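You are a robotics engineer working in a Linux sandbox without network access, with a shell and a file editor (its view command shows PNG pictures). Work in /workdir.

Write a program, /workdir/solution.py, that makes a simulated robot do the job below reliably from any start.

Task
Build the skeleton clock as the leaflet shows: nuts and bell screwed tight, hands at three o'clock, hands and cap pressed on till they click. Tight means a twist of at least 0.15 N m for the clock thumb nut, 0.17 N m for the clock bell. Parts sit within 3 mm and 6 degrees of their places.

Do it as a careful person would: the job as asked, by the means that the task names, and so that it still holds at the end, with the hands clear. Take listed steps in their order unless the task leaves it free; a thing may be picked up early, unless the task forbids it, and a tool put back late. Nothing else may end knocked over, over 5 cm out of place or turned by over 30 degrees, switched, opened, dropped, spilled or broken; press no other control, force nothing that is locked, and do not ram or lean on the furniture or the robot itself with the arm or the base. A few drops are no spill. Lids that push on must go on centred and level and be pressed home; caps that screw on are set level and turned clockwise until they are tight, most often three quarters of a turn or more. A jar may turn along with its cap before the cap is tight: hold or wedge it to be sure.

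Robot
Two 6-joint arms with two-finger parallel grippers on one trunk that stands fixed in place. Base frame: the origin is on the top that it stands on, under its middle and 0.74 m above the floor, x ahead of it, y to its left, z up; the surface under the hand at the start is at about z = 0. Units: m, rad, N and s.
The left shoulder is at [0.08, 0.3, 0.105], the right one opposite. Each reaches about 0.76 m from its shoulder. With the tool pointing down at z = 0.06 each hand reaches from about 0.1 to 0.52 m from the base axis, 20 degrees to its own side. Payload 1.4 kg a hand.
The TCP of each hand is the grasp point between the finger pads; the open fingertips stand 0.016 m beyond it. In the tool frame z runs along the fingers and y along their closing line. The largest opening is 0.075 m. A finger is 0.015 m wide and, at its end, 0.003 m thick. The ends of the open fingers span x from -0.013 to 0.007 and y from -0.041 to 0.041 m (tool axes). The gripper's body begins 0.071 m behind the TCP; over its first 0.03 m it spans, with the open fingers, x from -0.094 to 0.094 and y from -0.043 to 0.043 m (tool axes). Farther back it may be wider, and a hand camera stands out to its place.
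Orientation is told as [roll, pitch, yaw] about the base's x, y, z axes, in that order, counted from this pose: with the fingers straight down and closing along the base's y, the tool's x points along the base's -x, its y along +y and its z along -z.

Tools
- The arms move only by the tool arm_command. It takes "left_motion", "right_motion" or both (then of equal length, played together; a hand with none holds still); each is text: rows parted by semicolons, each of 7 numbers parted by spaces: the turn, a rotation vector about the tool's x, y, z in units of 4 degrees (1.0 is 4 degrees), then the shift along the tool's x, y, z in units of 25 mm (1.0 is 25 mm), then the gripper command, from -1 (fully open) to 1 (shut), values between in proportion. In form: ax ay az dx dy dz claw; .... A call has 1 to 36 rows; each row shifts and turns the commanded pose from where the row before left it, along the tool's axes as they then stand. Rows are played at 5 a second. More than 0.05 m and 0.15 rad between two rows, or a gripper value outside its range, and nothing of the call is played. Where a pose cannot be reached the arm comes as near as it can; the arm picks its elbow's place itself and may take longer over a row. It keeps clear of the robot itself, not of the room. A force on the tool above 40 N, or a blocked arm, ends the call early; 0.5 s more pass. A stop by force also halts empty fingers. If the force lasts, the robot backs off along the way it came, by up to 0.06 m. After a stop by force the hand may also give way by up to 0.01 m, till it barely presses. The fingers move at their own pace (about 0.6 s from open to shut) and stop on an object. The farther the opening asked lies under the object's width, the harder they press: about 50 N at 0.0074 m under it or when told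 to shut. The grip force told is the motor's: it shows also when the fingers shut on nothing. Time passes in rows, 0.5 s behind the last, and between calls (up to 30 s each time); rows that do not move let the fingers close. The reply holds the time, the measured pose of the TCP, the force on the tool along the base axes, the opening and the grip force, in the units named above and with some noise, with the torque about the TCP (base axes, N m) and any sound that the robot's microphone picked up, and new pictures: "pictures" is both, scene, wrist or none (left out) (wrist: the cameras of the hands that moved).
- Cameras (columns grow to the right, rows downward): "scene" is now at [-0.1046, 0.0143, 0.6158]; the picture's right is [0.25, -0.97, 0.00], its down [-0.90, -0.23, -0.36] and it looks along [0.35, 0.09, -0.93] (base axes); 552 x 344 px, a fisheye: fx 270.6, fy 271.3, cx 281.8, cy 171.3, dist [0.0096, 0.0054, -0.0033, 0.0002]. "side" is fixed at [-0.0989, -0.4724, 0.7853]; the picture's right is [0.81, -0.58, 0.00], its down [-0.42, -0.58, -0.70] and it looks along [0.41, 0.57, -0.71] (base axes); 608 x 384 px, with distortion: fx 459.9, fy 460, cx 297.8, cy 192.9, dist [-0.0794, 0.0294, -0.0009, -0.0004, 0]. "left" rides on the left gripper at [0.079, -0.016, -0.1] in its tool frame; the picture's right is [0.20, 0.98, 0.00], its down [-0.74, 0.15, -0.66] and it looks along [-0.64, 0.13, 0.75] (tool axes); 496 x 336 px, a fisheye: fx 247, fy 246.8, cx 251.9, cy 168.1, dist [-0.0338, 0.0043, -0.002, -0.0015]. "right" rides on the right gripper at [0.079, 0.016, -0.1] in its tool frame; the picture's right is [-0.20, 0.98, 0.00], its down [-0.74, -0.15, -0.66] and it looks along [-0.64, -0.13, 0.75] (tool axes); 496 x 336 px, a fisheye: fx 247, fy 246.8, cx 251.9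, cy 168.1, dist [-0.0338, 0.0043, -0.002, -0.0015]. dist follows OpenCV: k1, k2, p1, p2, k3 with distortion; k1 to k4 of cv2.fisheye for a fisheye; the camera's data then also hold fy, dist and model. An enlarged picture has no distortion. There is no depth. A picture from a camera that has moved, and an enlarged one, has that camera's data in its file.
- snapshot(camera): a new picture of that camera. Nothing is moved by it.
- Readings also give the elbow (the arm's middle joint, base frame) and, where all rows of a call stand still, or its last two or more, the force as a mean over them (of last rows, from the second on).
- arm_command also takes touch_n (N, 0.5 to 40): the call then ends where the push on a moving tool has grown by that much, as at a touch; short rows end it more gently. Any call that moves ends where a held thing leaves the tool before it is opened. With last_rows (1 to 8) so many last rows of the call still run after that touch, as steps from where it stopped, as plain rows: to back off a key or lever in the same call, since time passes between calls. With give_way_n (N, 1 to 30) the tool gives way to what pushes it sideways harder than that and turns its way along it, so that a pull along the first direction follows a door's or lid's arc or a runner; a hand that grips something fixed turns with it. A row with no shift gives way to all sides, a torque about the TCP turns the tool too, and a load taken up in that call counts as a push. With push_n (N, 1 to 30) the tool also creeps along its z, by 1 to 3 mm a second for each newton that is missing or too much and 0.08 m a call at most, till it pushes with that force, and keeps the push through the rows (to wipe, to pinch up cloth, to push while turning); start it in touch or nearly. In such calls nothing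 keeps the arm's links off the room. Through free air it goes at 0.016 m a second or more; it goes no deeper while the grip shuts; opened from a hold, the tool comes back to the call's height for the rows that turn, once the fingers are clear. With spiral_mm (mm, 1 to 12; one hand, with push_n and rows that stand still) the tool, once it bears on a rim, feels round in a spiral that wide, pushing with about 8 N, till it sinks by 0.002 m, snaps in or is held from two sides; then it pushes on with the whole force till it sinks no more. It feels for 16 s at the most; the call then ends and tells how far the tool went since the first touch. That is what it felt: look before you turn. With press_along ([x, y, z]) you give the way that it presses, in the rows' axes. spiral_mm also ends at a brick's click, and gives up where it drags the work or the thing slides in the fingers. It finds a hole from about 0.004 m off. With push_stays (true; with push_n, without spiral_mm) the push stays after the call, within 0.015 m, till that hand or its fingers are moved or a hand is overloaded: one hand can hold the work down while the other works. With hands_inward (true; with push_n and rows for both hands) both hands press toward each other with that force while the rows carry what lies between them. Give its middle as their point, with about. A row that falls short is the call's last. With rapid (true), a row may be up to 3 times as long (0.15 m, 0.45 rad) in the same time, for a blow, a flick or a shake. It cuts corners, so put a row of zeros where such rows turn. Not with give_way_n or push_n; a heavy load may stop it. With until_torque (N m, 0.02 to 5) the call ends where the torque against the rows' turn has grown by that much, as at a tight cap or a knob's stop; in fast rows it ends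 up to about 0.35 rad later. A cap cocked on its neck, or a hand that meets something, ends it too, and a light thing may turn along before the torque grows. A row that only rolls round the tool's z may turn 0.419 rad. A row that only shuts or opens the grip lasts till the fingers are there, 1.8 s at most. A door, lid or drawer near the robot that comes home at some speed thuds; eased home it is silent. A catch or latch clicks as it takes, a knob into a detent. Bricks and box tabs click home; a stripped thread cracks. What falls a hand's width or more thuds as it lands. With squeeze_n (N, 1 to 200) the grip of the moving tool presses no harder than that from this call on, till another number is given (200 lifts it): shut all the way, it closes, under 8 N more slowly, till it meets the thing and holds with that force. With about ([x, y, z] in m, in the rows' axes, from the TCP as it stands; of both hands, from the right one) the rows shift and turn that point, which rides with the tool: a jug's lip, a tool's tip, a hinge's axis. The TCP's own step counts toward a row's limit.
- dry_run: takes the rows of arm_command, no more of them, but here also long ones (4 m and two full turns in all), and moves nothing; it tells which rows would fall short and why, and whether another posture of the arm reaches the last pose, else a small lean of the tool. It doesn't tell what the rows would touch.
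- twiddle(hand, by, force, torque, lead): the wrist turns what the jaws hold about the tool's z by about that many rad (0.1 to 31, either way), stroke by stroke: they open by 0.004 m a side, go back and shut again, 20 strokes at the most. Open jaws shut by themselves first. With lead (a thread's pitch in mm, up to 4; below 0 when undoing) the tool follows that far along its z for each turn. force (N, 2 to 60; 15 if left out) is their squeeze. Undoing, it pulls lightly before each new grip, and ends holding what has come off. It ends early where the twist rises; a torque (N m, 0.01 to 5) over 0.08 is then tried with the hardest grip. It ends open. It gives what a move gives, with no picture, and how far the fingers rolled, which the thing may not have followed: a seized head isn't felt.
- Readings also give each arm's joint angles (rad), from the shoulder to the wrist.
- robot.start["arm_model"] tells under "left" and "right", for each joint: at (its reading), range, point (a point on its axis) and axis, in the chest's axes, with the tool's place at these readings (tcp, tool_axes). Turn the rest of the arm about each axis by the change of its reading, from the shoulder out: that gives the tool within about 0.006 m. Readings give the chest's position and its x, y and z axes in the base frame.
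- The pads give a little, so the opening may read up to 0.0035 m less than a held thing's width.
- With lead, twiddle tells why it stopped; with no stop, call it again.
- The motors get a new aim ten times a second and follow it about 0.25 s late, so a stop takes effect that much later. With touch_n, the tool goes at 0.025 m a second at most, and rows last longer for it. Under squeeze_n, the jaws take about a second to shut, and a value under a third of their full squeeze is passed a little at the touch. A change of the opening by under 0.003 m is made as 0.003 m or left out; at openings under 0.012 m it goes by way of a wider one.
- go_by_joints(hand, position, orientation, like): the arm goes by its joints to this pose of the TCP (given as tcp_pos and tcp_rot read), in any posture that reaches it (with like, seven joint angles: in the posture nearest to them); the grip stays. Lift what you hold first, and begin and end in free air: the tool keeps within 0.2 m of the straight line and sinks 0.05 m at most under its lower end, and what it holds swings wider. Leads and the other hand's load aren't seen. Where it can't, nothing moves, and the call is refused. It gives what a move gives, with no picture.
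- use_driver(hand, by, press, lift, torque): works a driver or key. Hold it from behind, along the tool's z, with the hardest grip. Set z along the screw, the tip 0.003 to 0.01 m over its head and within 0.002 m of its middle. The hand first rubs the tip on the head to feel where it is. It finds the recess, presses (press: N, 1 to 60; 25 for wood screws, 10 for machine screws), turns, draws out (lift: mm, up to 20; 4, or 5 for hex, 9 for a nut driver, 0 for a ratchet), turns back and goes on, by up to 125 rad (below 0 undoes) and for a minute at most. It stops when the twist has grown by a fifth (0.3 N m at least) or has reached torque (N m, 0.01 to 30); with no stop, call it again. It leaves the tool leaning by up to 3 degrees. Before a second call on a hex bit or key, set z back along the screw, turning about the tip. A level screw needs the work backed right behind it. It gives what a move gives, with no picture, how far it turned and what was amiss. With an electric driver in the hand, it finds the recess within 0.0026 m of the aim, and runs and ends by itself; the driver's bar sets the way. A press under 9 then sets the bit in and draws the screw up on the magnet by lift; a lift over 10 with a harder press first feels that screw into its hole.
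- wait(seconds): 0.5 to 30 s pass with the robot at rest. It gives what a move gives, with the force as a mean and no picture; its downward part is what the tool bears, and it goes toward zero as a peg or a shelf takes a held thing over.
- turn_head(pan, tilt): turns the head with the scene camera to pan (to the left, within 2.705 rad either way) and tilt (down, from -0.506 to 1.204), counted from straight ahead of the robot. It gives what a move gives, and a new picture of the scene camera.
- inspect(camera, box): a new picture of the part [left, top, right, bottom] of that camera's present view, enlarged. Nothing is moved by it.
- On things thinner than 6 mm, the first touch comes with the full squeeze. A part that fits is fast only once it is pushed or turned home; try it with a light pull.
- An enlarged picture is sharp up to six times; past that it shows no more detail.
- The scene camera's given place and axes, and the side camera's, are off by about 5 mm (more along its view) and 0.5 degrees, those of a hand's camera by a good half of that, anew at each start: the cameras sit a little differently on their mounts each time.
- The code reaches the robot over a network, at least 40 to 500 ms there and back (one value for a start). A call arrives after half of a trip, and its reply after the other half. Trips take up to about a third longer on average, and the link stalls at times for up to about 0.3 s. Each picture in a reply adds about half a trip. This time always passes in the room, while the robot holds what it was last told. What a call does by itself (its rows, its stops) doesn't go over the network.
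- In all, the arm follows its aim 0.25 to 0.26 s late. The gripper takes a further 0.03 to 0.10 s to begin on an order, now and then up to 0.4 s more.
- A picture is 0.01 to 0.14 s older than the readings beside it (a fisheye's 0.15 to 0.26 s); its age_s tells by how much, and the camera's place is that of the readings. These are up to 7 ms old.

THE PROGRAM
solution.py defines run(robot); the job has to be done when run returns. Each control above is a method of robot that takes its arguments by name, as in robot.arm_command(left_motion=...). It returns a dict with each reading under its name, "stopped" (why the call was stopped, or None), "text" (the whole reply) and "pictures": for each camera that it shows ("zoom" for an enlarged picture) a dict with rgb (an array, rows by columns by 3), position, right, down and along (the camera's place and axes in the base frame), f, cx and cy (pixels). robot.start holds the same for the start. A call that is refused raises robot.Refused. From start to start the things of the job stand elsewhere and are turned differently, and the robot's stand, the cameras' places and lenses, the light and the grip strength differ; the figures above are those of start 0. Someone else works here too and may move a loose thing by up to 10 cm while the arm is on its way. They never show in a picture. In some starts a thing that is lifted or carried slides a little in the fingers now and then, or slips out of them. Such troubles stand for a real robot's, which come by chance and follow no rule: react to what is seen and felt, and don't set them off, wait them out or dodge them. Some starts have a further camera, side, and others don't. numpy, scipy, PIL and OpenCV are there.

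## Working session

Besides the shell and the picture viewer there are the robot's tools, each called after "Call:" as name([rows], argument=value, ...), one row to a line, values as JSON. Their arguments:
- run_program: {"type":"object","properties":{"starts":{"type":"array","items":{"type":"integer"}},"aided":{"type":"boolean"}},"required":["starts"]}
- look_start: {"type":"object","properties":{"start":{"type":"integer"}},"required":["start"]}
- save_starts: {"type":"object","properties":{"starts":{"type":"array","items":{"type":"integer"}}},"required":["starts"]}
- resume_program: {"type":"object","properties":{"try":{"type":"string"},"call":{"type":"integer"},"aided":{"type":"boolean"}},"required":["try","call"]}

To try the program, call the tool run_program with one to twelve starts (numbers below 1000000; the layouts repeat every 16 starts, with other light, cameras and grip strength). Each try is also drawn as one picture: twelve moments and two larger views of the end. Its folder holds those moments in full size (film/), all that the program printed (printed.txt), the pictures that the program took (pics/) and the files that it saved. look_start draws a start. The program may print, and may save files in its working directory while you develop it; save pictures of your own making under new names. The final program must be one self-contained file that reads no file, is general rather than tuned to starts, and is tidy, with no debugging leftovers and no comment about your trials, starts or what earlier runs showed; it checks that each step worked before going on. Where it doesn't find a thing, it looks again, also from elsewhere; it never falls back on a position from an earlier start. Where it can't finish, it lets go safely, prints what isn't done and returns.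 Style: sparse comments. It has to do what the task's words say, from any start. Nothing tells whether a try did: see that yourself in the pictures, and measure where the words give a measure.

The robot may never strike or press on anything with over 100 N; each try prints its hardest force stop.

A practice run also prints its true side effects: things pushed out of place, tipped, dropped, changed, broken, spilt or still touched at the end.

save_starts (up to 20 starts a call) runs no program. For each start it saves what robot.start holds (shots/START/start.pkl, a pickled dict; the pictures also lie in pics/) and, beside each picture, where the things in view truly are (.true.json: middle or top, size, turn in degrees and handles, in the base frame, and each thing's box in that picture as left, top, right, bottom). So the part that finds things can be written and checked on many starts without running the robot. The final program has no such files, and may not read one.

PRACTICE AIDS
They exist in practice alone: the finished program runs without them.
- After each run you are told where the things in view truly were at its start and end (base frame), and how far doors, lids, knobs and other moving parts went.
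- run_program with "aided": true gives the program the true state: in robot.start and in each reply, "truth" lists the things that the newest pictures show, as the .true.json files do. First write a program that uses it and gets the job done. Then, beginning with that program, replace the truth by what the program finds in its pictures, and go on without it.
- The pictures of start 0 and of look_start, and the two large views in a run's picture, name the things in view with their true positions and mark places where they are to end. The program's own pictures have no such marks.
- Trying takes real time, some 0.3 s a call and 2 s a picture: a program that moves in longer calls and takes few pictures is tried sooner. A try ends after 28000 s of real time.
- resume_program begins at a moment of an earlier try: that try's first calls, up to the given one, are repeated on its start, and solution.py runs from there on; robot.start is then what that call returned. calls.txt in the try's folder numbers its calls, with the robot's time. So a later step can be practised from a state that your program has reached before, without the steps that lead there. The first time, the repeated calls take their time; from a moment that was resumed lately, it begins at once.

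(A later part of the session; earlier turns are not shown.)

```bash
cd /workdir; ls; wc -l src/*.py
```

```text
__pycache__
b1.py
b2.py
ba1.pkl
ba1.py
ba2.pkl
ba2.py
ba3.pkl
ba3.py
ba4.py
bases.pkl
c1.py
c2.py
c3.py
c4.py
d1.py
d10.py
d11.py
d12.py
d13.py
d2.py
d3.py
d4.py
d5.py
d6.py
d7.py
d8.py
d9.py
dbg.py
dev.py
ed.py
exp.py
f1.pkl
f1.py
f10.py
f11.py
f12.py
f2.py
f3.py
f4.py
f5.py
f6.pkl
f6.py
f7.py
f8.py
f9.py
fits.py
g2.py
g3.py
g4.py
g5.py
g6.py
g_parts.py
g_plate.py
geo1.py
h1.py
h2.py
harness.py
kin.py
lab.py
m2.py
mont.py
mos.py
off.py
p1.py
pics
r1.py
rep.py
runs
shots
sol_main.py
sol_x2.py
solution.py
src
src_ctx6
start0
t1.py
t2.py
t3.py
t4.py
t5.py
t6.py
t7.py
truth.py
v
vis0.py
xrun.py
   98 src/a_geometry.py
  126 src/b_shapes.py
  213 src/c_parts.py
  183 src/d_vision.py
  111 src/d_vision2.py
  285 src/e_arm.py
  279 src/f_bench.py
  294 src/g_hands.py
  256 src/h_build.py
 1845 total
```

```bash
cd /workdir; cat src/a_geometry.py src/b_shapes.py src/c_parts.py
```

```text
"""Builds the skeleton clock. Lengths are in mm, angles in rad, poses are 4 x 4 matrices."""
from functools import partial
from itertools import islice, product

import cv2
import numpy as np
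from scipy.ndimage import median_filter
from scipy.optimize import least_squares
from scipy.spatial import cKDTree
from scipy.spatial.distance import cdist

inv, norm, deg = np.linalg.inv, np.linalg.norm, np.radians
UP = np.array([0., 0., 1.])
DOWN = np.diag([-1., 1., -1., 1.])


class Trouble(Exception):
    """A try at a step did not work."""


class Lost(Exception):
    """A step cannot be done."""


# ---------------------------------------------------------------- geometry

def pose(place=(0, 0, 0), turn=(0, 0, 0)):
    M = np.eye(4)
    M[:3, :3] = cv2.Rodrigues(np.array(turn, float))[0]
    M[:3, 3] = place
    return M


def at(x, y, z=0., yaw=0.):
    return pose((x, y, z), (0, 0, yaw))


def raised(M, by):
    return at(0, 0, by) @ M


def axes_pose(place, x, y, z):
    u, _, v = np.linalg.svd(np.array([x, y, z], float).T)
    M = pose(place)
    M[:3, :3] = u @ v
    return M


def turn_of(M):
    return cv2.Rodrigues(np.ascontiguousarray(M[:3, :3]))[0].ravel()


def twist(M):
    return np.r_[M[:3, 3], turn_of(M)]


def carry(M, points):
    return np.asarray(points) @ M[:3, :3].T + M[:3, 3]


def wrap(angle):
    return (angle + np.pi) % (2 * np.pi) - np.pi


def circle(count):
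    return np.linspace(0, 2 * np.pi, count, endpoint=False)


def yaw_of(M):
    return np.arctan2(M[1, 0], M[0, 0])


def tilt_of(M):
    return np.arccos(np.clip(M[2, 2], -1, 1))


def apart(A, B):
    return norm(A[:2, 3] - B[:2, 3])


def level(M, z=None):
    return at(M[0, 3], M[1, 3], M[2, 3] if z is None else z, yaw_of(M))


def spun(M, axis, angle):
    """M, turned about the upright line through the point axis."""
    return at(*axis, angle) @ at(*-axis) @ M


def heading_of(tool):
    return np.arctan2(-tool[0, 1], tool[1, 1])


def tool_at(tip, yaw, lean=0.):
    """The TCP's pose with the fingertips at tip; a lean points them away from the camera's side."""
    return at(*tip, yaw) @ pose(turn=(0, -lean, 0)) @ DOWN @ at(0, 0, -TIP)


# ---------------------------------------------------------------- shapes

class Shape:
    """A thing's edges (point, tangent, is it a printed line), its turned walls and its solid bulk."""

    def __init__(self, step=1.):
        self.step = step
        self.edges = np.zeros((0, 7))
        self.walls = np.zeros((0, 6))
        self.rods = np.zeros((0, 5))
        self.blocks = np.zeros((0, 6))
        self.domes = []

    def spread(self, length, least):
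        n = max(least, int(length / self.step))
        return (np.arange(n) + .5) / n

    def ring(self, r, z, x=0., y=0., printed=False):
        a = 2 * np.pi * self.spread(2 * np.pi * min(r, 3.5 * r ** .5), 20)
        c, s, one = np.cos(a), np.sin(a), np.ones_like(a)
        self.edges = np.vstack([self.edges, np.c_[x + r * c, y + r * s, z * one, -s, c, 0 * one, printed * one]])
        return self

    def chamfer(self, r):
        """The lead-in that every bore has on its underside."""
        return self.ring(r - .25, 0).ring(r + .8, 0)

    def path(self, corners, z=None):
        corners = np.array([c if z is None else (*c, z) for c in corners], float)
        for a, b in zip(corners, corners[1:]):
            t = self.spread(norm(b - a), 2)[:, None]
            rows = np.c_[a + t * (b - a), np.tile((b - a) / norm(b - a), (len(t), 1)), 0 * t]
            self.edges = np.vstack([self.edges, rows])
        return self

    def rectangle(self, x0, x1, y0, y1, z):
        return self.path([(x0, y0), (x1, y0), (x1, y1), (x0, y1), (x0, y0)], z)

    def wall(self, profile, x=0., y=0.):
        for (r0, z0), (r1, z1) in zip(profile, profile[1:]):
            t = self.spread(np.hypot(r1 - r0, z1 - z0), 2)
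            one = np.ones_like(t)
            rows = np.c_[x * one, y * one, r0 + t * (r1 - r0), z0 + t * (z1 - z0), (z1 - z0) * one, (r0 - r1) * one]
            self.walls = np.vstack([self.walls, rows])
        return self

    def rod(self, r, z0, z1, x=0., y=0.):
        self.rods = np.vstack([self.rods, [x, y, r, z0, z1]])
        return self

    def tube(self, r, z0, z1, x=0., y=0.):
        return self.rod(r, z0, z1, x, y).wall([(r, z0 + .7), (r, z1 - .7)], x, y)

    def dome(self, r, z):
        self.domes.append((r, z * UP))
        return self

    def block(self, x0, x1, y0, y1, z0, z1):
        self.blocks = np.vstack([self.blocks, [x0, y0, z0, x1, y1, z1]])
        return self

    def add(self, other, M, edges=False):
        """Takes in the bulk, and if asked the edges, of an upright shape at M."""
        for x, y, r, z0, z1 in other.rods:
            x, y, z = carry(M, (x, y, z0))
            self.rod(r, z, z + z1 - z0, x, y)
        self.blocks = np.vstack([self.blocks, other.blocks + np.tile(M[:3, 3], 2)])
        if edges:
            e = other.edges
            self.edges = np.vstack([self.edges, np.c_[carry(M, e[:, :3]), e[:, 3:6] @ M[:3, :3].T, e[:, 6]]])
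        return self

    def core(self):
        """What of it is round about z."""
        core, e = Shape(self.step), self.edges
        core.edges = e[abs((e[:, :2] * e[:, 3:5]).sum(1)) + e[:, 6] < 1e-6]
        core.walls, core.domes, core.rods = self.walls, self.domes, self.rods[~self.rods[:, :2].any(1)]
        return core

    def skin(self):
        """Points spread over the bulk's top and rim."""
        points = []
        for x, y, r, z0, z1 in self.rods:
            for ring in np.arange(r, 0, -5):
                a = np.linspace(0, 2 * np.pi, int(1.5 * ring) + 5)[1:]
                for z in np.linspace(z0, z1, int((z1 - z0) / 10) + 2) if ring == r else (z1,):
                    points.append(np.c_[x + ring * np.cos(a), y + ring * np.sin(a), z + 0 * a])
        for x0, y0, _, x1, y1, z in self.blocks:
            x, y = np.meshgrid(np.linspace(x0, x1, int((x1 - x0) / 7) + 2), np.linspace(y0, y1, int((y1 - y0) / 7) + 2))
            points.append(np.c_[x.ravel(), y.ravel(), np.full(x.size, z)])
        return np.vstack(points)

    def hides(self, points, eye):
        """Which points have some of this shape between them and the eye."""
        ray = (eye - points)[:, None] + 1e-9
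        points = points[:, None]
        x, y, r, z0, z1 = self.rods.T
        a, b = (z0 + .15 - points[..., 2]) / ray[..., 2], (z1 - .15 - points[..., 2]) / ray[..., 2]
        t0, t1 = np.maximum(np.minimum(a, b), 0), np.minimum(np.maximum(a, b), 1)
        qx, qy = points[..., 0] - x, points[..., 1] - y
        t = np.clip(-(qx * ray[..., 0] + qy * ray[..., 1]) / (ray[..., :2] ** 2).sum(2), t0, np.maximum(t0, t1))
        hidden = ((t1 > t0) & (np.hypot(qx + t * ray[..., 0], qy + t * ray[..., 1]) < r - .1)).any(1)
        a, b = (self.blocks[:, :3] + .1 - points) / ray, (self.blocks[:, 3:] - .1 - points) / ray
        t0, t1 = np.maximum(np.minimum(a, b).max(2), 0), np.minimum(np.maximum(a, b).min(2), 1)
        return hidden | (t1 > t0).any(1)

    def outline(self, eye):
        """The edges and wall contours that are seen from eye."""
        x, y, r, z, out, up = self.walls.T
        cosine = (r - up * (eye[2] - z) / out) / (np.hypot(eye[0] - x, eye[1] - y) + 1e-9)
        rows = [self.edges]
        for side in (1, -1):
            a = np.arctan2(eye[1] - y, eye[0] - x) + side * np.arccos(np.clip(cosine, -1, 1))
            points = np.c_[x + r * np.cos(a), y + r * np.sin(a), z]
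            along = np.cross(np.c_[out * np.cos(a), out * np.sin(a), up], eye - points)
            rows.append(np.c_[points, along / norm(along, axis=1)[:, None], 0 * z][abs(cosine) < 1])
        for r, middle in self.domes:
            ray = (eye - middle) / norm(eye - middle)
            half = Shape(self.step).ring(r, 0).edges
            half = half[half[:, 0] < 0]
            M = at(*middle, np.arctan2(ray[1], ray[0])) @ pose(turn=(0, np.arccos(ray[2]), 0))
            rows.append(np.c_[carry(M, half[:, :3]), half[:, 3:6] @ M[:3, :3].T, half[:, 6]])
        rows = np.vstack(rows)
        return rows[~self.hides(rows[:, :3], eye)]


TIP = 16.
STUDS = [(85, -55), (85, 55), (-65, -55), (-65, 55)]
PINS = {'barrel': (-42.6, 0, 18), 'brass wheel': (0, 0, 88), 'copper wheel': (27.4, -27.3, 36),
        'escape wheel': (48.6, 0, 41), 'anchor': (79, 0, 41)}
DECK = 25.


def base_shape():
    s = Shape(2.).rectangle(-78, 98, -66, 66, 0).block(-78, 98, -66, 66, -4, 0).block(-88, 165, -81, 81, -DECK, -4)
    for (x, y, top), mark in zip(PINS.values(), (33.8, 29.85, 25.8, 19.3, 0)):
        s.ring(8, 0, x, y).tube(2.5, 0, top - 3, x, y).rod(1.6, 0, top, x, y)
        if mark:
            s.ring(mark, 0, x, y, printed=True)
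    for x, y in STUDS:
        s.tube(2.8, 0, 45, x, y).rod(2.8, 45, 57, x, y)
    return s.tube(5.9, 2, 33, 130).rod(5.9, -4, 44, 130)


def plate_shape():
    s = Shape(2.).rectangle(-78, 98, -66, 66, 3).rectangle(-64, -12, -44, 44, 3).rectangle(12, 72, -44, 44, 3)
    for x, y, r in [(x, y, 3.75) for x, y in STUDS] + [(0, 0, 3.15), (0, 30, 2.8), (0, -30, 2.8)]:
        s.ring(r, 3, x, y)
    for bar in ((-78, 98, 44, 66), (-78, 98, -66, -44), (-78, -64, -44, 44), (-12, 12, -44, 44), (72, 98, -44, 44)):
        s.block(*bar, 0, 3)
    return s


def barrel_shape():
    s = Shape().ring(2.9, 16).ring(8, 16).ring(25, 15.35).ring(26, 14.2).chamfer(2.9)
    return s.tube(26, 2.6, 14.2).rod(25, 14, 15.35).rod(33, 0, 2.6)


def wheel_shape(height, face, rim, teeth, bush=0):
    s = Shape(.8).ring(2.95, height).ring(7.82, height).ring(rim, face).ring(7.82, face)
    s.ring(rim, face - 2.6).chamfer(2.95).tube(7.82, face, height).rod(teeth, face - 2.6, face - .1).rod(7, 0, face - 1)
    return s.ring(bush, height) if bush else s


def anchor_shape():
    s = Shape(.8).ring(2.95, 42).ring(7, 42).chamfer(2.95).ring(7, 0).tube(7, 0, 42)
    for k in (1, -1):
        s.path([(x, k * y) for x, y in ((3, 6.6), (-6.1, 25), (-13.9, 25), (-18.8, 19.6), (-8.3, 21), (-3.2, 6.3))], 30.4)
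        for x, y in ((-1.5, 9), (-3.2, 13.5), (-5, 18), (-7, 22.5), (-11, 23), (-15, 21.5)):
            s.rod(2.5, 27.5, 30.3, x, k * y)
    return s


def pillar_shape():
    s = Shape(.8).ring(3.45, 44).ring(9, 44).ring(9, 40).chamfer(3.45).ring(9, 0).ring(9, 4)
    return s.tube(7, 6, 38).tube(9, 0, 4).tube(9, 40, 44).rod(7, 0, 44)


def nut_shape():
    s = Shape(.7).ring(3.4, 14).ring(11.04, 14).chamfer(3.4).ring(7.5, 0).ring(11.1, 4)
    return s.tube(7.5, 0, 4).tube(12, 4.3, 13).rod(11, 4, 14)


def hand_shape(length, width):
    s = Shape(.7).ring(2.83, 10).ring(8, 10).ring(3.2, 0).ring(8, 0).tube(8, 0, 10)
    s.path([(7.8, 1.9), (.715 * length, width), (length, 0), (.715 * length, -width), (7.8, -1.9)], 1)
    for x in np.arange(9, length, 3):
        s.rod(1.2, 0, .9, x)
    return s


def bell_shape():
    s = Shape(.8).ring(26.2, 0).wall([(26.2, 0), (25.7, 7), (21.3, 13.6)]).ring(21.1, 14.1).rod(25.4, 0, 7).rod(20.9, 0, 14)
    s.ring(8.05, 19.1).tube(8.05, 19.1, 29).ring(8.5, 32.2).rod(8.2, 29, 32.3).rod(5, 32, 35)
    return s.wall([(8.5, 32.2), (1, 40.2)]).ring(1, 40.2).rod(.9, 32, 40)


def dial_shape():
    s = Shape().ring(3.15, 17).ring(10.45, 17).ring(10.45, 8.1).tube(10.45, 8.1, 17).ring(48, 8.1)
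    s.rod(48, 6, 8.1).rod(2.5, 0, 6, 0, 30).rod(2.5, 0, 6, 0, -30)
    for way, side in product(circle(12), (.55, -.55)):
        s.path(carry(at(0, 0, 8.1, way), [(40.2, side, 0), (43.8, side, 0)]))
    return s.ring(44.44, 8.1, printed=True)


def cap_shape():
    return Shape(.5).ring(3.2, 0).ring(7, 0).tube(7, 0, 10).dome(7, 9.8).rod(3, 0, 16.1)


def leaflet_shape():
    return Shape(6.).path([(0, -214, 1), (0, 214, 1), (149, 214, 266), (149, -214, 266), (0, -214, 1)])


def fingers_shape(gap):
    s = Shape(.6)
    for k in (1, -1):
        for line in ([(6.2, 3.26, 13.3), (6.2, 7.16, -8.9)], [(6.2, 7.66, -11.9), (6.2, 11.06, -20.4)],
                     [(6.1, .2, 14.65), (6.1, .9, 14.65)], [(6.2, 1.2, 15.3), (6.2, 2.2, 15.3)],
                     [(5.1, 0, 14.65), (-1.3, 0, 14.65)]):
            s.path([(x, k * (gap / 2 + y), z) for x, y, z in line])
    return s


class Waist:
    """A place to grip a part: across width, at height over its foot, the fingers no lower than floor."""

    def __init__(self, width, height, floor=None):
        self.width, self.height, self.floor = width, height, floor

    def grasp(self, yaw, lean):
        """The TCP's pose in the part's axes."""
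        if self.floor is None:
            return tool_at((0, 0, self.height), yaw, lean) @ at(0, 0, 7)
        height = max(self.height, self.floor + 4 * np.cos(lean) + 6.5 * abs(np.sin(lean)))
        return tool_at((0, 0, height), yaw, lean) @ at(0, 0, 4)


class Part:
    """A kind of part; the first of its waists is the usual one. Its colour shows on ring (radius, height).
    It is looked for turns ways round; teeth are given by radius, height and number."""

    def __init__(self, name, shape, waists, colour, ring, count=1, turns=1, teeth=None):
        self.name, self.shape, self.waists = name, shape, [Waist(*waist) for waist in waists]
        self.colour, self.patch, self.count, self.turns = colour, Shape(3.).ring(*ring).edges[:, :3], count, turns
        self.skin, self.core, self.teeth = shape.skin(), shape.core(), teeth
        self.points, self.keyed = np.vstack([self.skin, shape.edges[:, :3]]), len(self.core.edges) < len(shape.edges)
        self.height, self.radius = self.skin[:, 2].max(), norm(self.skin[:, :2], axis=1).max()
        self.reach, self.waist = max(self.radius, self.height / 2), self.waists[0]
        x, y, r, z0, z1 = shape.rods.T
        self.balance = np.average(np.c_[x, y, (z0 + z1) / 2], 0, r * r * (z1 - z0)) if len(r) else np.zeros(3)
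        if teeth:
            self.core.ring(teeth[0] - .8, teeth[1])
        self.rough = shape if turns > 1 else self.core

    def doubt(self, shift, lift, tilt):
        return shift, shift, lift, tilt, tilt, .15 if self.keyed else 1e-4

    def standing(self, M, floor=0.):
        return raised(M, floor - carry(M, self.skin)[:, 2].min())

    def flipped(self, M):
        return M @ pose(UP * self.height, (np.pi, 0, 0))

    def stances(self, tipped=False):
        """Its poses on the bench: the usual ones, or those tipped, lying or upside down."""
        stances = []
        for tilt in np.linspace(0, np.pi, 13)[1:] if tipped else (0, .14) if self is DIAL else (0,):
            ways = circle(int(18 * np.sin(tilt) + 4) if .01 < tilt < 3.1 else 1)
            for way, yaw in product(ways, circle(1 if tipped else self.turns)):
                stances.append(self.standing(at(0, 0, 0, way) @ pose(turn=(tilt, 0, 0)) @ at(0, 0, -self.height / 2, yaw), 3))
        return stances

    def topples(self, yaw):
        """For each of TILTS about the level line across yaw: the tilt at which it comes to rest from there."""
        x, _, z = carry(at(0, 0, 0, -yaw), self.skin - self.balance).T
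        heights = (np.outer(np.sin(TILTS), x) - np.outer(np.cos(TILTS), z)).max(1)
        index = np.arange(len(TILTS))
        onward = (index + np.argmin([np.roll(heights, 1), heights, np.roll(heights, -1)], 0) - 1) % len(TILTS)
        for _ in TILTS:
            index = onward[index]
        return TILTS[index]


TILTS = wrap(circle(64))
BARREL = Part('barrel', barrel_shape(), [(52, 9, 5), (66, 1.3)], 'brass', (16, 15.2), teeth=(33.9, 2.6, 60))
BRASS = Part('brass wheel', wheel_shape(34, 20.5, 25, 30, 6.57), [(15.6, 27, 23.5), (60, 19.2), (15.5, 8)],
             'brass', (26.5, 20.5), teeth=(30, 20.5, 54))
COPPER = Part('copper wheel', wheel_shape(38, 25.5, 21, 26, 6.57), [(15.6, 32, 28), (52, 24.2), (15.5, 10)],
              'copper', (22.5, 25.5), teeth=(26.2, 25.5, 48))
ESCAPE = Part('escape wheel', wheel_shape(42, 30.5, 14.5, 19.5), [(15.6, 36.5, 33), (39, 29.2), (15.5, 12)],
              'steel', (15.6, 30.5), teeth=(19.4, 30.5, 24))
ANCHOR = Part('anchor', anchor_shape(), [(14, 37, 33), (14, 12)], 'blue', (4, 28), turns=12)
PILLAR = Part('pillar', pillar_shape(), [(18, 38, 34), (18, 4)], 'brass', (3, 24), count=4)
PLATE = Part('front plate', plate_shape(), [(24, 0, -4)], 'brass', (8, 3), turns=24)
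NUT = Part('thumb nut', nut_shape(), [(24, 8, 4)], 'brass', (7, 10), count=4)
BELL = Part('bell', bell_shape(), [(16.5, 26, 22), (52, 4)], 'steel', (15, 14))
DIAL = Part('dial', dial_shape(), [(21, 13, 10)], 'steel', (20, 8))
HOUR = Part('hour hand', hand_shape(30, 5.25), [(16, 5, 2.5)], 'black', (5, 7), turns=16)
MINUTE = Part('minute hand', hand_shape(44, 3.2), [(16, 5, 2.5)], 'black', (5, 7), turns=24)
CAP = Part('cap', cap_shape(), [(14, 6, 2)], 'brass', (4, 8))
LOOSE = [BARREL, BRASS, COPPER, ESCAPE, ANCHOR, PILLAR, NUT, BELL, DIAL, HOUR, MINUTE, CAP]


class Gripper:
    """The gripper's bulk in tool axes, at one opening."""
    LEVELS = [-62, -49, -37, -25, -7, 7, 16]
    BACK = [-94, -92, -58, -42, -24, -13, -6]
    THICK = [36, 34, 22, 14, 7.5, 4.5, 3]

    def __init__(self, gap):
        self.half = gap / 2
        wide = max(50, self.half + 36)
        self.boxes = np.array([(-96, -wide, -90, 9, wide, -62), (-96, -36, -270, -10, 36, -90), (-10, -30, -135, 100, 30, -84)])

    def finger_distance(self, points):
        x, y, z = np.moveaxis(points, -1, 0)
        y = abs(y) - self.half
        dx = np.maximum(.75 * (np.interp(z, self.LEVELS, self.BACK) - x), x - 7)
        dy = np.maximum(-y, .9 * (y - np.interp(z, self.LEVELS, self.THICK)))
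        return np.maximum(np.maximum(dx, dy), np.maximum(z - TIP, -62 - z))

    def distance(self, points):
        outside = np.maximum(self.boxes[:, :3] - points[:, None], points[:, None] - self.boxes[:, 3:]).max(2)
        return np.minimum(self.finger_distance(points), outside.min(1))

    def lowest(self, tool):
        """The height of the body's lowest corner."""
        return tool[2, 3] + np.minimum(self.boxes[:, :3] * tool[2, :3], self.boxes[:, 3:] * tool[2, :3]).sum(1).min()

    def lowest_finger(self, tool):
        x, y, z = tool[2, :3]
        corners = np.minimum(np.multiply(self.BACK, x), 7 * x) - np.add(self.THICK, self.half) * abs(y) + np.multiply(self.LEVELS, z)
        return tool[2, 3] + corners.min()

    def hides(self, points, eye):
        shares = np.linspace(.01, .85, 50)[:, None] ** 1.3
        return (self.finger_distance(points[:, None] + shares * (eye - points)[:, None]) < .6).any(1)
```

```bash
cd /workdir; cat src/d_vision.py src/d_vision2.py
```

```text
# ---------------------------------------------------------------- vision

def coloured(name, colours):
    """Whether colours, given relative to the bench's grey, can be those of that stuff."""
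    r, g, b = np.moveaxis(colours, -1, 0)
    light = r + g + b + .02
    warmth, yellow = (r - b) / light, (g - b) / (abs(r - b) + .01)
    return (light > 5.5) | {'brass': (warmth > .17) & (yellow > .35), 'copper': (warmth > .12) & (yellow < .44),
                            'blue': (warmth < -.06) & (light < 1.3), 'black': (abs(warmth) < .25) & (light < 1.4),
                            'steel': (abs(warmth) < .2) & (light > .7)}[name]


class Picture:
    """An enlarged (pinhole) picture, the camera's pose and the things that may block its view."""

    def __init__(self, shot, camera, screens=()):
        self.image = cv2.GaussianBlur(shot['rgb'].astype(np.float32), (0, 0), .8)
        self.f, self.middle = shot['f'], np.array([shot['cx'], shot['cy']])
        self.size = np.array(self.image.shape[1::-1])
        self.camera, self.screens = camera, list(screens)
        self.maps, self.grey = {}, np.median(self.image[::8, ::8], (0, 1))

    def pixels(self, points):
        return self.middle + self.f * points[..., :2] / np.maximum(points[..., 2:], 1)

    def edges_of(self, shape, M, screens=(), clip=True):
        """Points on the shape's visible edges, their pixels, the edges' normals there and their kinds."""
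        eye = self.camera[:3, 3]
        rows = shape.outline(carry(inv(M), eye))
        view = inv(self.camera) @ M
        pixels = self.pixels(carry(view, rows[:, :3]))
        if clip:
            keep = self.visible(carry(M, rows[:, :3]), screens)
            rows, pixels = rows[keep], pixels[keep]
        along = self.pixels(carry(view, rows[:, :3] + .01 * rows[:, 3:6])) - pixels
        normals = along[:, ::-1] * (-1, 1) / (norm(along, axis=1)[:, None] + 1e-12)
        return rows[:, :3], pixels, normals, rows[:, 6] > 0

    def inside(self, points, margin=0):
        seen = carry(inv(self.camera), points)
        pixels = self.pixels(seen)
        return (seen[:, 2] > 30) & (pixels > margin).all(1) & (pixels < self.size - 1 - margin).all(1)

    def visible(self, points, screens=()):
        keep = self.inside(points, 4)
        for screen, place in self.screens + list(screens):
            back = inv(place)
            keep[keep] = ~screen.hides(carry(back, points[keep]), carry(back, self.camera[:3, 3]))
        return keep

    def colours(self, points):
        pixels = self.pixels(carry(inv(self.camera), points)).astype(np.float32)
        return cv2.remap(self.image, pixels[None], None, cv2.INTER_LINEAR, borderMode=cv2.BORDER_REPLICATE)[0]

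    def shows(self, colour, points, radius):
        """Which points have some of that colour within radius of them."""
        mask = coloured(colour, self.image[::4, ::4] / self.grey)
        away = cv2.distanceTransform(np.uint8(~mask), cv2.DIST_L2, 3)
        seen = carry(inv(self.camera), points)
        x, y = (self.pixels(seen).clip(0, self.size - 1) // 4).astype(int).T
        return self.inside(points) & (away[y, x] < radius * self.f / seen[:, 2] / 4)

    def edge_maps(self, shrink):
        """For eight directions, how much a shrunk copy looks like an edge of that direction near each pixel."""
        if shrink not in self.maps:
            small = cv2.resize(self.image, None, fx=1 / shrink, fy=1 / shrink, interpolation=cv2.INTER_AREA)
            gx, gy = (cv2.Sobel(small, -1, *k) for k in ((1, 0), (0, 1)))
            a, b = (gx * gx - gy * gy).sum(2), 2 * (gx * gy).sum(2)
            size = np.hypot(a, b) + 1e-6
            strength = np.clip(np.sqrt(size) / (.55 * cv2.blur(small.mean(2), (5, 5)) + 22) - .15, 0, 1)
            maps = [strength * np.maximum(a * np.cos(k) + b * np.sin(k), 0) ** 2 / size ** 2 for k in np.arange(8) * np.pi / 4]
            maps = np.array([cv2.GaussianBlur(m.astype(np.float32), (0, 0), .7) for m in maps])
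            maps -= .7 * cv2.GaussianBlur(maps.mean(0), (0, 0), 2)
            self.maps[shrink] = np.pad(maps, ((0, 0), (1, 1), (1, 1)))
        return self.maps[shrink]

    def scan(self, shape, stance, spots, step):
        """How well the shape's edges match when it is shifted from stance to each spot; step is their spacing."""
        scores = np.zeros(len(spots))
        view = inv(self.camera)
        distance = norm(spots.mean(0) - self.camera[:3, 3])
        cells = np.floor((spots[:, :2] - spots[:, :2].min(0)) / (.25 * distance)) @ (1, 1000)
        for cell in np.unique(cells):
            group = spots[cells == cell]
            M = at(*group.mean(0)) @ stance
            points, _, normals, _ = self.edges_of(shape, M, clip=False)
            if len(points) < 12:
                continue
            every = len(points) // 70 + 1
            bins = np.round(np.arctan2(normals[::every, 1], normals[::every, 0]) * 8 / np.pi).astype(int) % 8
            scale = self.f / carry(view, M[:3, 3])[2]
            shrink = 2 ** max(0., np.round(2 * np.log2(.55 * step * scale)) / 2)
            maps = self.edge_maps(shrink)
            seen = carry(view @ stance, points[::every]).astype(np.float32) + (group @ view[:3, :3].T).astype(np.float32)[:, None]
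            x, y = ((seen[..., k] / seen[..., 2] * float(self.f / shrink) + float((self.middle[k] + .5) / shrink + 1))
                    .clip(0, maps.shape[2 - k] - 1).astype(np.int32) for k in (0, 1))
            scores[cells == cell] = maps[bins, y, x].mean(1) * min(1, 2.2 - 2.2 * abs(np.exp(.25j * np.pi * bins).mean()))
        return scores

    def snap(self, pixels, normals, printed, reach):
        """How far along each normal the nearest clear edge lies, and how clear it is."""
        steps = np.arange(-np.ceil(reach) - 3, np.ceil(reach) + 3.1, .5)
        spots = pixels[:, None] + normals[:, None] * steps[:, None]
        aside = normals[:, None, ::-1] * (-1.5, 1.5)
        strip = sum(cv2.remap(self.image, (spots + k * aside).astype(np.float32), None, cv2.INTER_LINEAR,
                              borderMode=cv2.BORDER_REPLICATE) for k in (-1, 0, 1)) / 3
        step = norm(strip[:, 7:-5] - strip[:, 5:-7], axis=2)
        line = (strip[:, 2:-10] + strip[:, 10:-2] - 2 * strip[:, 6:-6]).mean(2)
        strength = np.where(printed[:, None], line, step)
        clear = (strength / (.018 * strip[:, 6:-6].mean(2) + 1.6))[:, 1:-1]
        steps = steps[7:-7]
        peak = (strength[:, 1:-1] >= strength[:, :-2]) & (strength[:, 1:-1] > strength[:, 2:])
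        merit = np.where(peak, np.sqrt(abs(clear)) * np.exp(-(steps / reach) ** 2), 0) * (clear > .5)
        n, i = np.arange(len(pixels)), merit.argmax(1)
        a, b, c = strength[n, i], strength[n, i + 1], strength[n, i + 2]
        offset = steps[i] + .25 * np.clip((a - c) / np.minimum(a - 2 * b + c, -1e-6), -1, 1)
        return offset, np.clip(clear[n, i] - .5, 0, 1) * (merit[n, i] > 0)


class Fit:
    """A shape's pose as fitted to the edges in pictures. doubt is that of the guess: mm and rad, in its axes.
    score is the share of its edges that match, weakest that share among the edges of the worst direction."""

    def __init__(self, shape, guess, pictures, doubt, reach=2., screens=(), start=None):
        M = guess if start is None else start
        prior = np.diag(np.array(doubt, float) ** -2)
        self.score = self.weakest = self.count = 0
        for share in (1, 1, .7, .5, .35, .2, .1, 0):
            found = [self.match(picture, shape, M, reach * share, screens) for picture in pictures]
            found = [f for f in found if f]
            if not found:
                break
            for _ in range(3):
                slopes, misses, clear, slack = map(np.concatenate, zip(*[self.misses(M, *f) for f in found]))
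                weights = clear / (1 + (misses / slack) ** 2) ** 2 / slack ** 2 * min(1, 150 / len(clear))
                change = np.linalg.solve(slopes.T * weights @ slopes + prior,
                                         slopes.T @ (weights * misses) - prior @ twist(inv(guess) @ M))
                M = M @ pose(change[:3], change[3:])
            marks, (nx, ny) = clear * np.exp(-(misses / slack) ** 2), np.vstack([f[2] for f in found]).T
            ways = np.round(np.arctan2(ny, nx) * 4 / np.pi).astype(int) % 4
            self.score, self.count = marks.mean(), len(marks)
            self.weakest = ((np.bincount(ways, marks, 4) + 1) / (np.bincount(ways, minlength=4) + 3)).min()
        self.pose = M

    @staticmethod
    def match(picture, shape, M, reach, screens):
        points, pixels, normals, printed = picture.edges_of(shape, M, screens)
        if len(points) < 12:
            return None
        scale = picture.f / np.median(carry(inv(picture.camera) @ M, points)[:, 2])
        slack = np.hypot(.9, scale * np.hypot(.1, .6 * reach))
        offsets, clear = picture.snap(pixels, normals, printed, max(2 * slack / 1.2, 2))
        return picture, points, normals, (pixels * normals).sum(1) + offsets, clear, np.full(len(clear), slack)

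    @staticmethod
    def misses(M, picture, points, normals, targets, clear, slack):
        view = inv(picture.camera) @ M
        seen = carry(view, points)
        pull = np.c_[normals, -(normals * seen[:, :2]).sum(1) / seen[:, 2]] * picture.f / seen[:, 2:] @ view[:3, :3]
        return np.c_[pull, np.cross(points, pull)], targets - (picture.pixels(seen) * normals).sum(1), clear, slack


def best_of(fits):
    return max(fits, key=lambda fit: fit.score)


def grid(middle, span, step):
    x, y = np.meshgrid(*[np.arange(-k, k + step / 2, step) for k in np.broadcast_to(span, 2)])
    return np.c_[x.ravel() + middle[0], y.ravel() + middle[1], np.zeros(x.size)]


def best_places(picture, shape, stances, spots, step, count, spacing=8.):
    """The best matching poses of the shape, some way apart, among all stances at all spots."""
    scores = np.array([picture.scan(shape, stance, spots, step) for stance in stances])
    turns, places = np.array(stances)[:, :3, :3], []
    for _ in range(count):
        k, i = np.unravel_index(scores.argmax(), scores.shape)
        if scores[k, i] > 0:
            places.append((scores[k, i], at(*spots[i]) @ stances[k]))
        scores[np.ix_(norm(turns - turns[k], axis=(1, 2)) < .35, norm(spots - spots[i], axis=1) < spacing)] = 0
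    return places


def twelve_ahead(picture, M):
    """The dial's pose, turned so that x points at the red numeral, or where that does not show, at the nearest hour."""
    hub = [(Shape().rod(12, 8.2, 18), M)]

    def tints(patch, ways):
        points = np.vstack([carry(M @ at(0, 0, 8.1, way), patch) for way in ways])
        return picture.colours(points).reshape(len(ways), -1, 3), picture.visible(points, hub).reshape(len(ways), -1)

    ways = circle(360)
    colours, seen = tints([(r, 0, 0) for r in (40.3, 41, 41.7)], ways)
    light = colours.mean((1, 2))
    dark = np.clip(1 - light / (median_filter(light, 15, mode='wrap') + 1), 0, 1) * seen.all(1)
    hours = np.angle(dark ** 2 @ np.exp(12j * ways)) / 12 + circle(12)
    colours, seen = tints(grid((32, 0), (4.5, 5.5), .5), hours)
    r, g, b = np.moveaxis(colours / (np.percentile(colours, 75, axis=1, keepdims=True) + 1), -1, 0)
    red = ((r - g - abs(g - b) > .08) & seen).mean(1)
    return M @ at(0, 0, 0, hours[red.argmax() if red.max() > 2 * np.sort(red)[-2] + .03 else 0])


def rating(picture, part, fit):
    """How surely a fit shows the part: by its edges, its colour and its teeth."""
    colour = np.median(picture.colours(carry(fit.pose, part.patch)), 0) / picture.grey
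    score = fit.score + .5 * min(fit.weakest - fit.score + .15, 0) - .25 * (not coloured(part.colour, colour))
    if part.teeth:
        radius, height, count = part.teeth
        a = circle(4 * count)
        ring = picture.colours(carry(fit.pose, np.c_[radius * np.cos(a), radius * np.sin(a), height - 1 + 0 * a]))
        half, whole = (norm(ring - np.roll(ring, k, 0), axis=1).mean() for k in (2, 4))
        score += .3 * np.clip(1 - whole / (half + .01), -.5, .5)
    return score


class Thing:
    """A part where it was seen, how well it matched there and from where it was seen."""

    def __init__(self, part, place, score=1., length=1e3, eye=None):
        self.part, self.place, self.score, self.weight = part, place, score, (score - .4) * length
        self.eye, self.sure = self.middle + 200 * UP if eye is None else eye, eye is None

    @property
    def middle(self):
        return carry(self.place, UP * self.part.height / 2)

    @property
    def heights(self):
        return carry(self.place, self.part.skin)[:, 2]

    def resembles(self, other):
        return self.part is other.part and norm(self.middle - other.middle) < 20

    def explains(self, other):
        """Whether the other is just a piece of this one."""
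        if norm(self.middle - other.middle) > 160 or self.part is PLATE and other.part.colour != 'brass':
            return False
        points = carry(self.place, self.part.points) - other.eye
        rays = [point - other.eye for point in (other.middle, carry(other.place, UP * other.part.height))]
        return any(norm(np.cross(points, ray), axis=1).min() < 5 * norm(ray) for ray in rays)


def disc(middle, radius, step):
    spots = grid(middle, radius, step)
    return spots[norm(spots[:, :2] - middle[:2], axis=1) <= radius]


def sightings(picture, part, spots, step, tipped):
    """What looks like the part, upright or tipped, on these spots of one floor."""
    spots = spots[picture.shows(part.colour, spots + UP * part.height / 2, part.height / 2 + 6)]
    if not len(spots):
        return []
    found, doubt = [], part.doubt(4, 6, .15 if tipped or part is DIAL else .04)
    shape = part.core if tipped else part.rough
    for match, M in best_places(picture, shape, part.stances(tipped), spots, step, 24 if tipped else 4, 14):
        if match < .12:
            break
        if part is DIAL:
            M = twelve_ahead(picture, Fit(shape, M, [picture], doubt, 2.5).pose)
        elif part.keyed and tipped:
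            M = Fit(shape, M, [picture], doubt, 2.5).pose
            turned = [M @ at(0, 0, 0, yaw) for yaw in circle(2 * part.turns)]
            M = max(turned, key=lambda M: picture.scan(part.shape, M, np.zeros((1, 3)), step)[0])
        fit = Fit(part.shape, M, [picture], doubt, 1 if part is DIAL else 2 + .5 * tipped)
        low = carry(fit.pose, part.skin)[:, 2].min() - spots[0, 2]
        score = rating(picture, part, fit) - .02 * max(-5 - low, low - 15, 0) - .1 * (tipped and part in (NUT, CAP))
        if score > .45 and fit.count > .6 * len(part.shape.outline(carry(inv(fit.pose), picture.camera[:3, 3]))):
            found.append(Thing(part, fit.pose, score, fit.count * part.shape.step, picture.camera[:3, 3]))
    return sorted(found, key=lambda thing: -thing.weight)


def agreed(part, guesses, pictures):
    """The thing that all the pictures bear out best, of those guessed and the same turned over."""
    things = []
    for guess, flip in product(guesses, (False, True)):
        place, ray = part.flipped(guess.place) if flip else guess.place, guess.middle - guess.eye
        shifts = np.outer(np.arange(-12, 13, 2), ray / norm(ray))
        place = at(*shifts[sum(picture.scan(part.rough, place, shifts, 1.5) for picture in pictures).argmax()]) @ place
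        place = Fit(part.shape, place, pictures, part.doubt(4, 4, .12), 2.5).pose
        fits = [Fit(part.shape, place, [picture], part.doubt(1, 1, .025), 1) for picture in pictures]
        scores = np.array([rating(picture, part, fit) for picture, fit in zip(pictures, fits)])
        things.append(((scores - .35) @ [fit.count for fit in fits], Thing(part, place, np.sort(scores)[-2:].mean())))
    return max(things, key=lambda pair: pair[0])[1]


def sift(things):
    """The sightings that nothing better explains, best first."""
    kept = []
    for thing in sorted(things, key=lambda thing: -thing.weight):
        if not any(other.explains(thing) for other in kept):
            kept.append(thing)
    return kept
```

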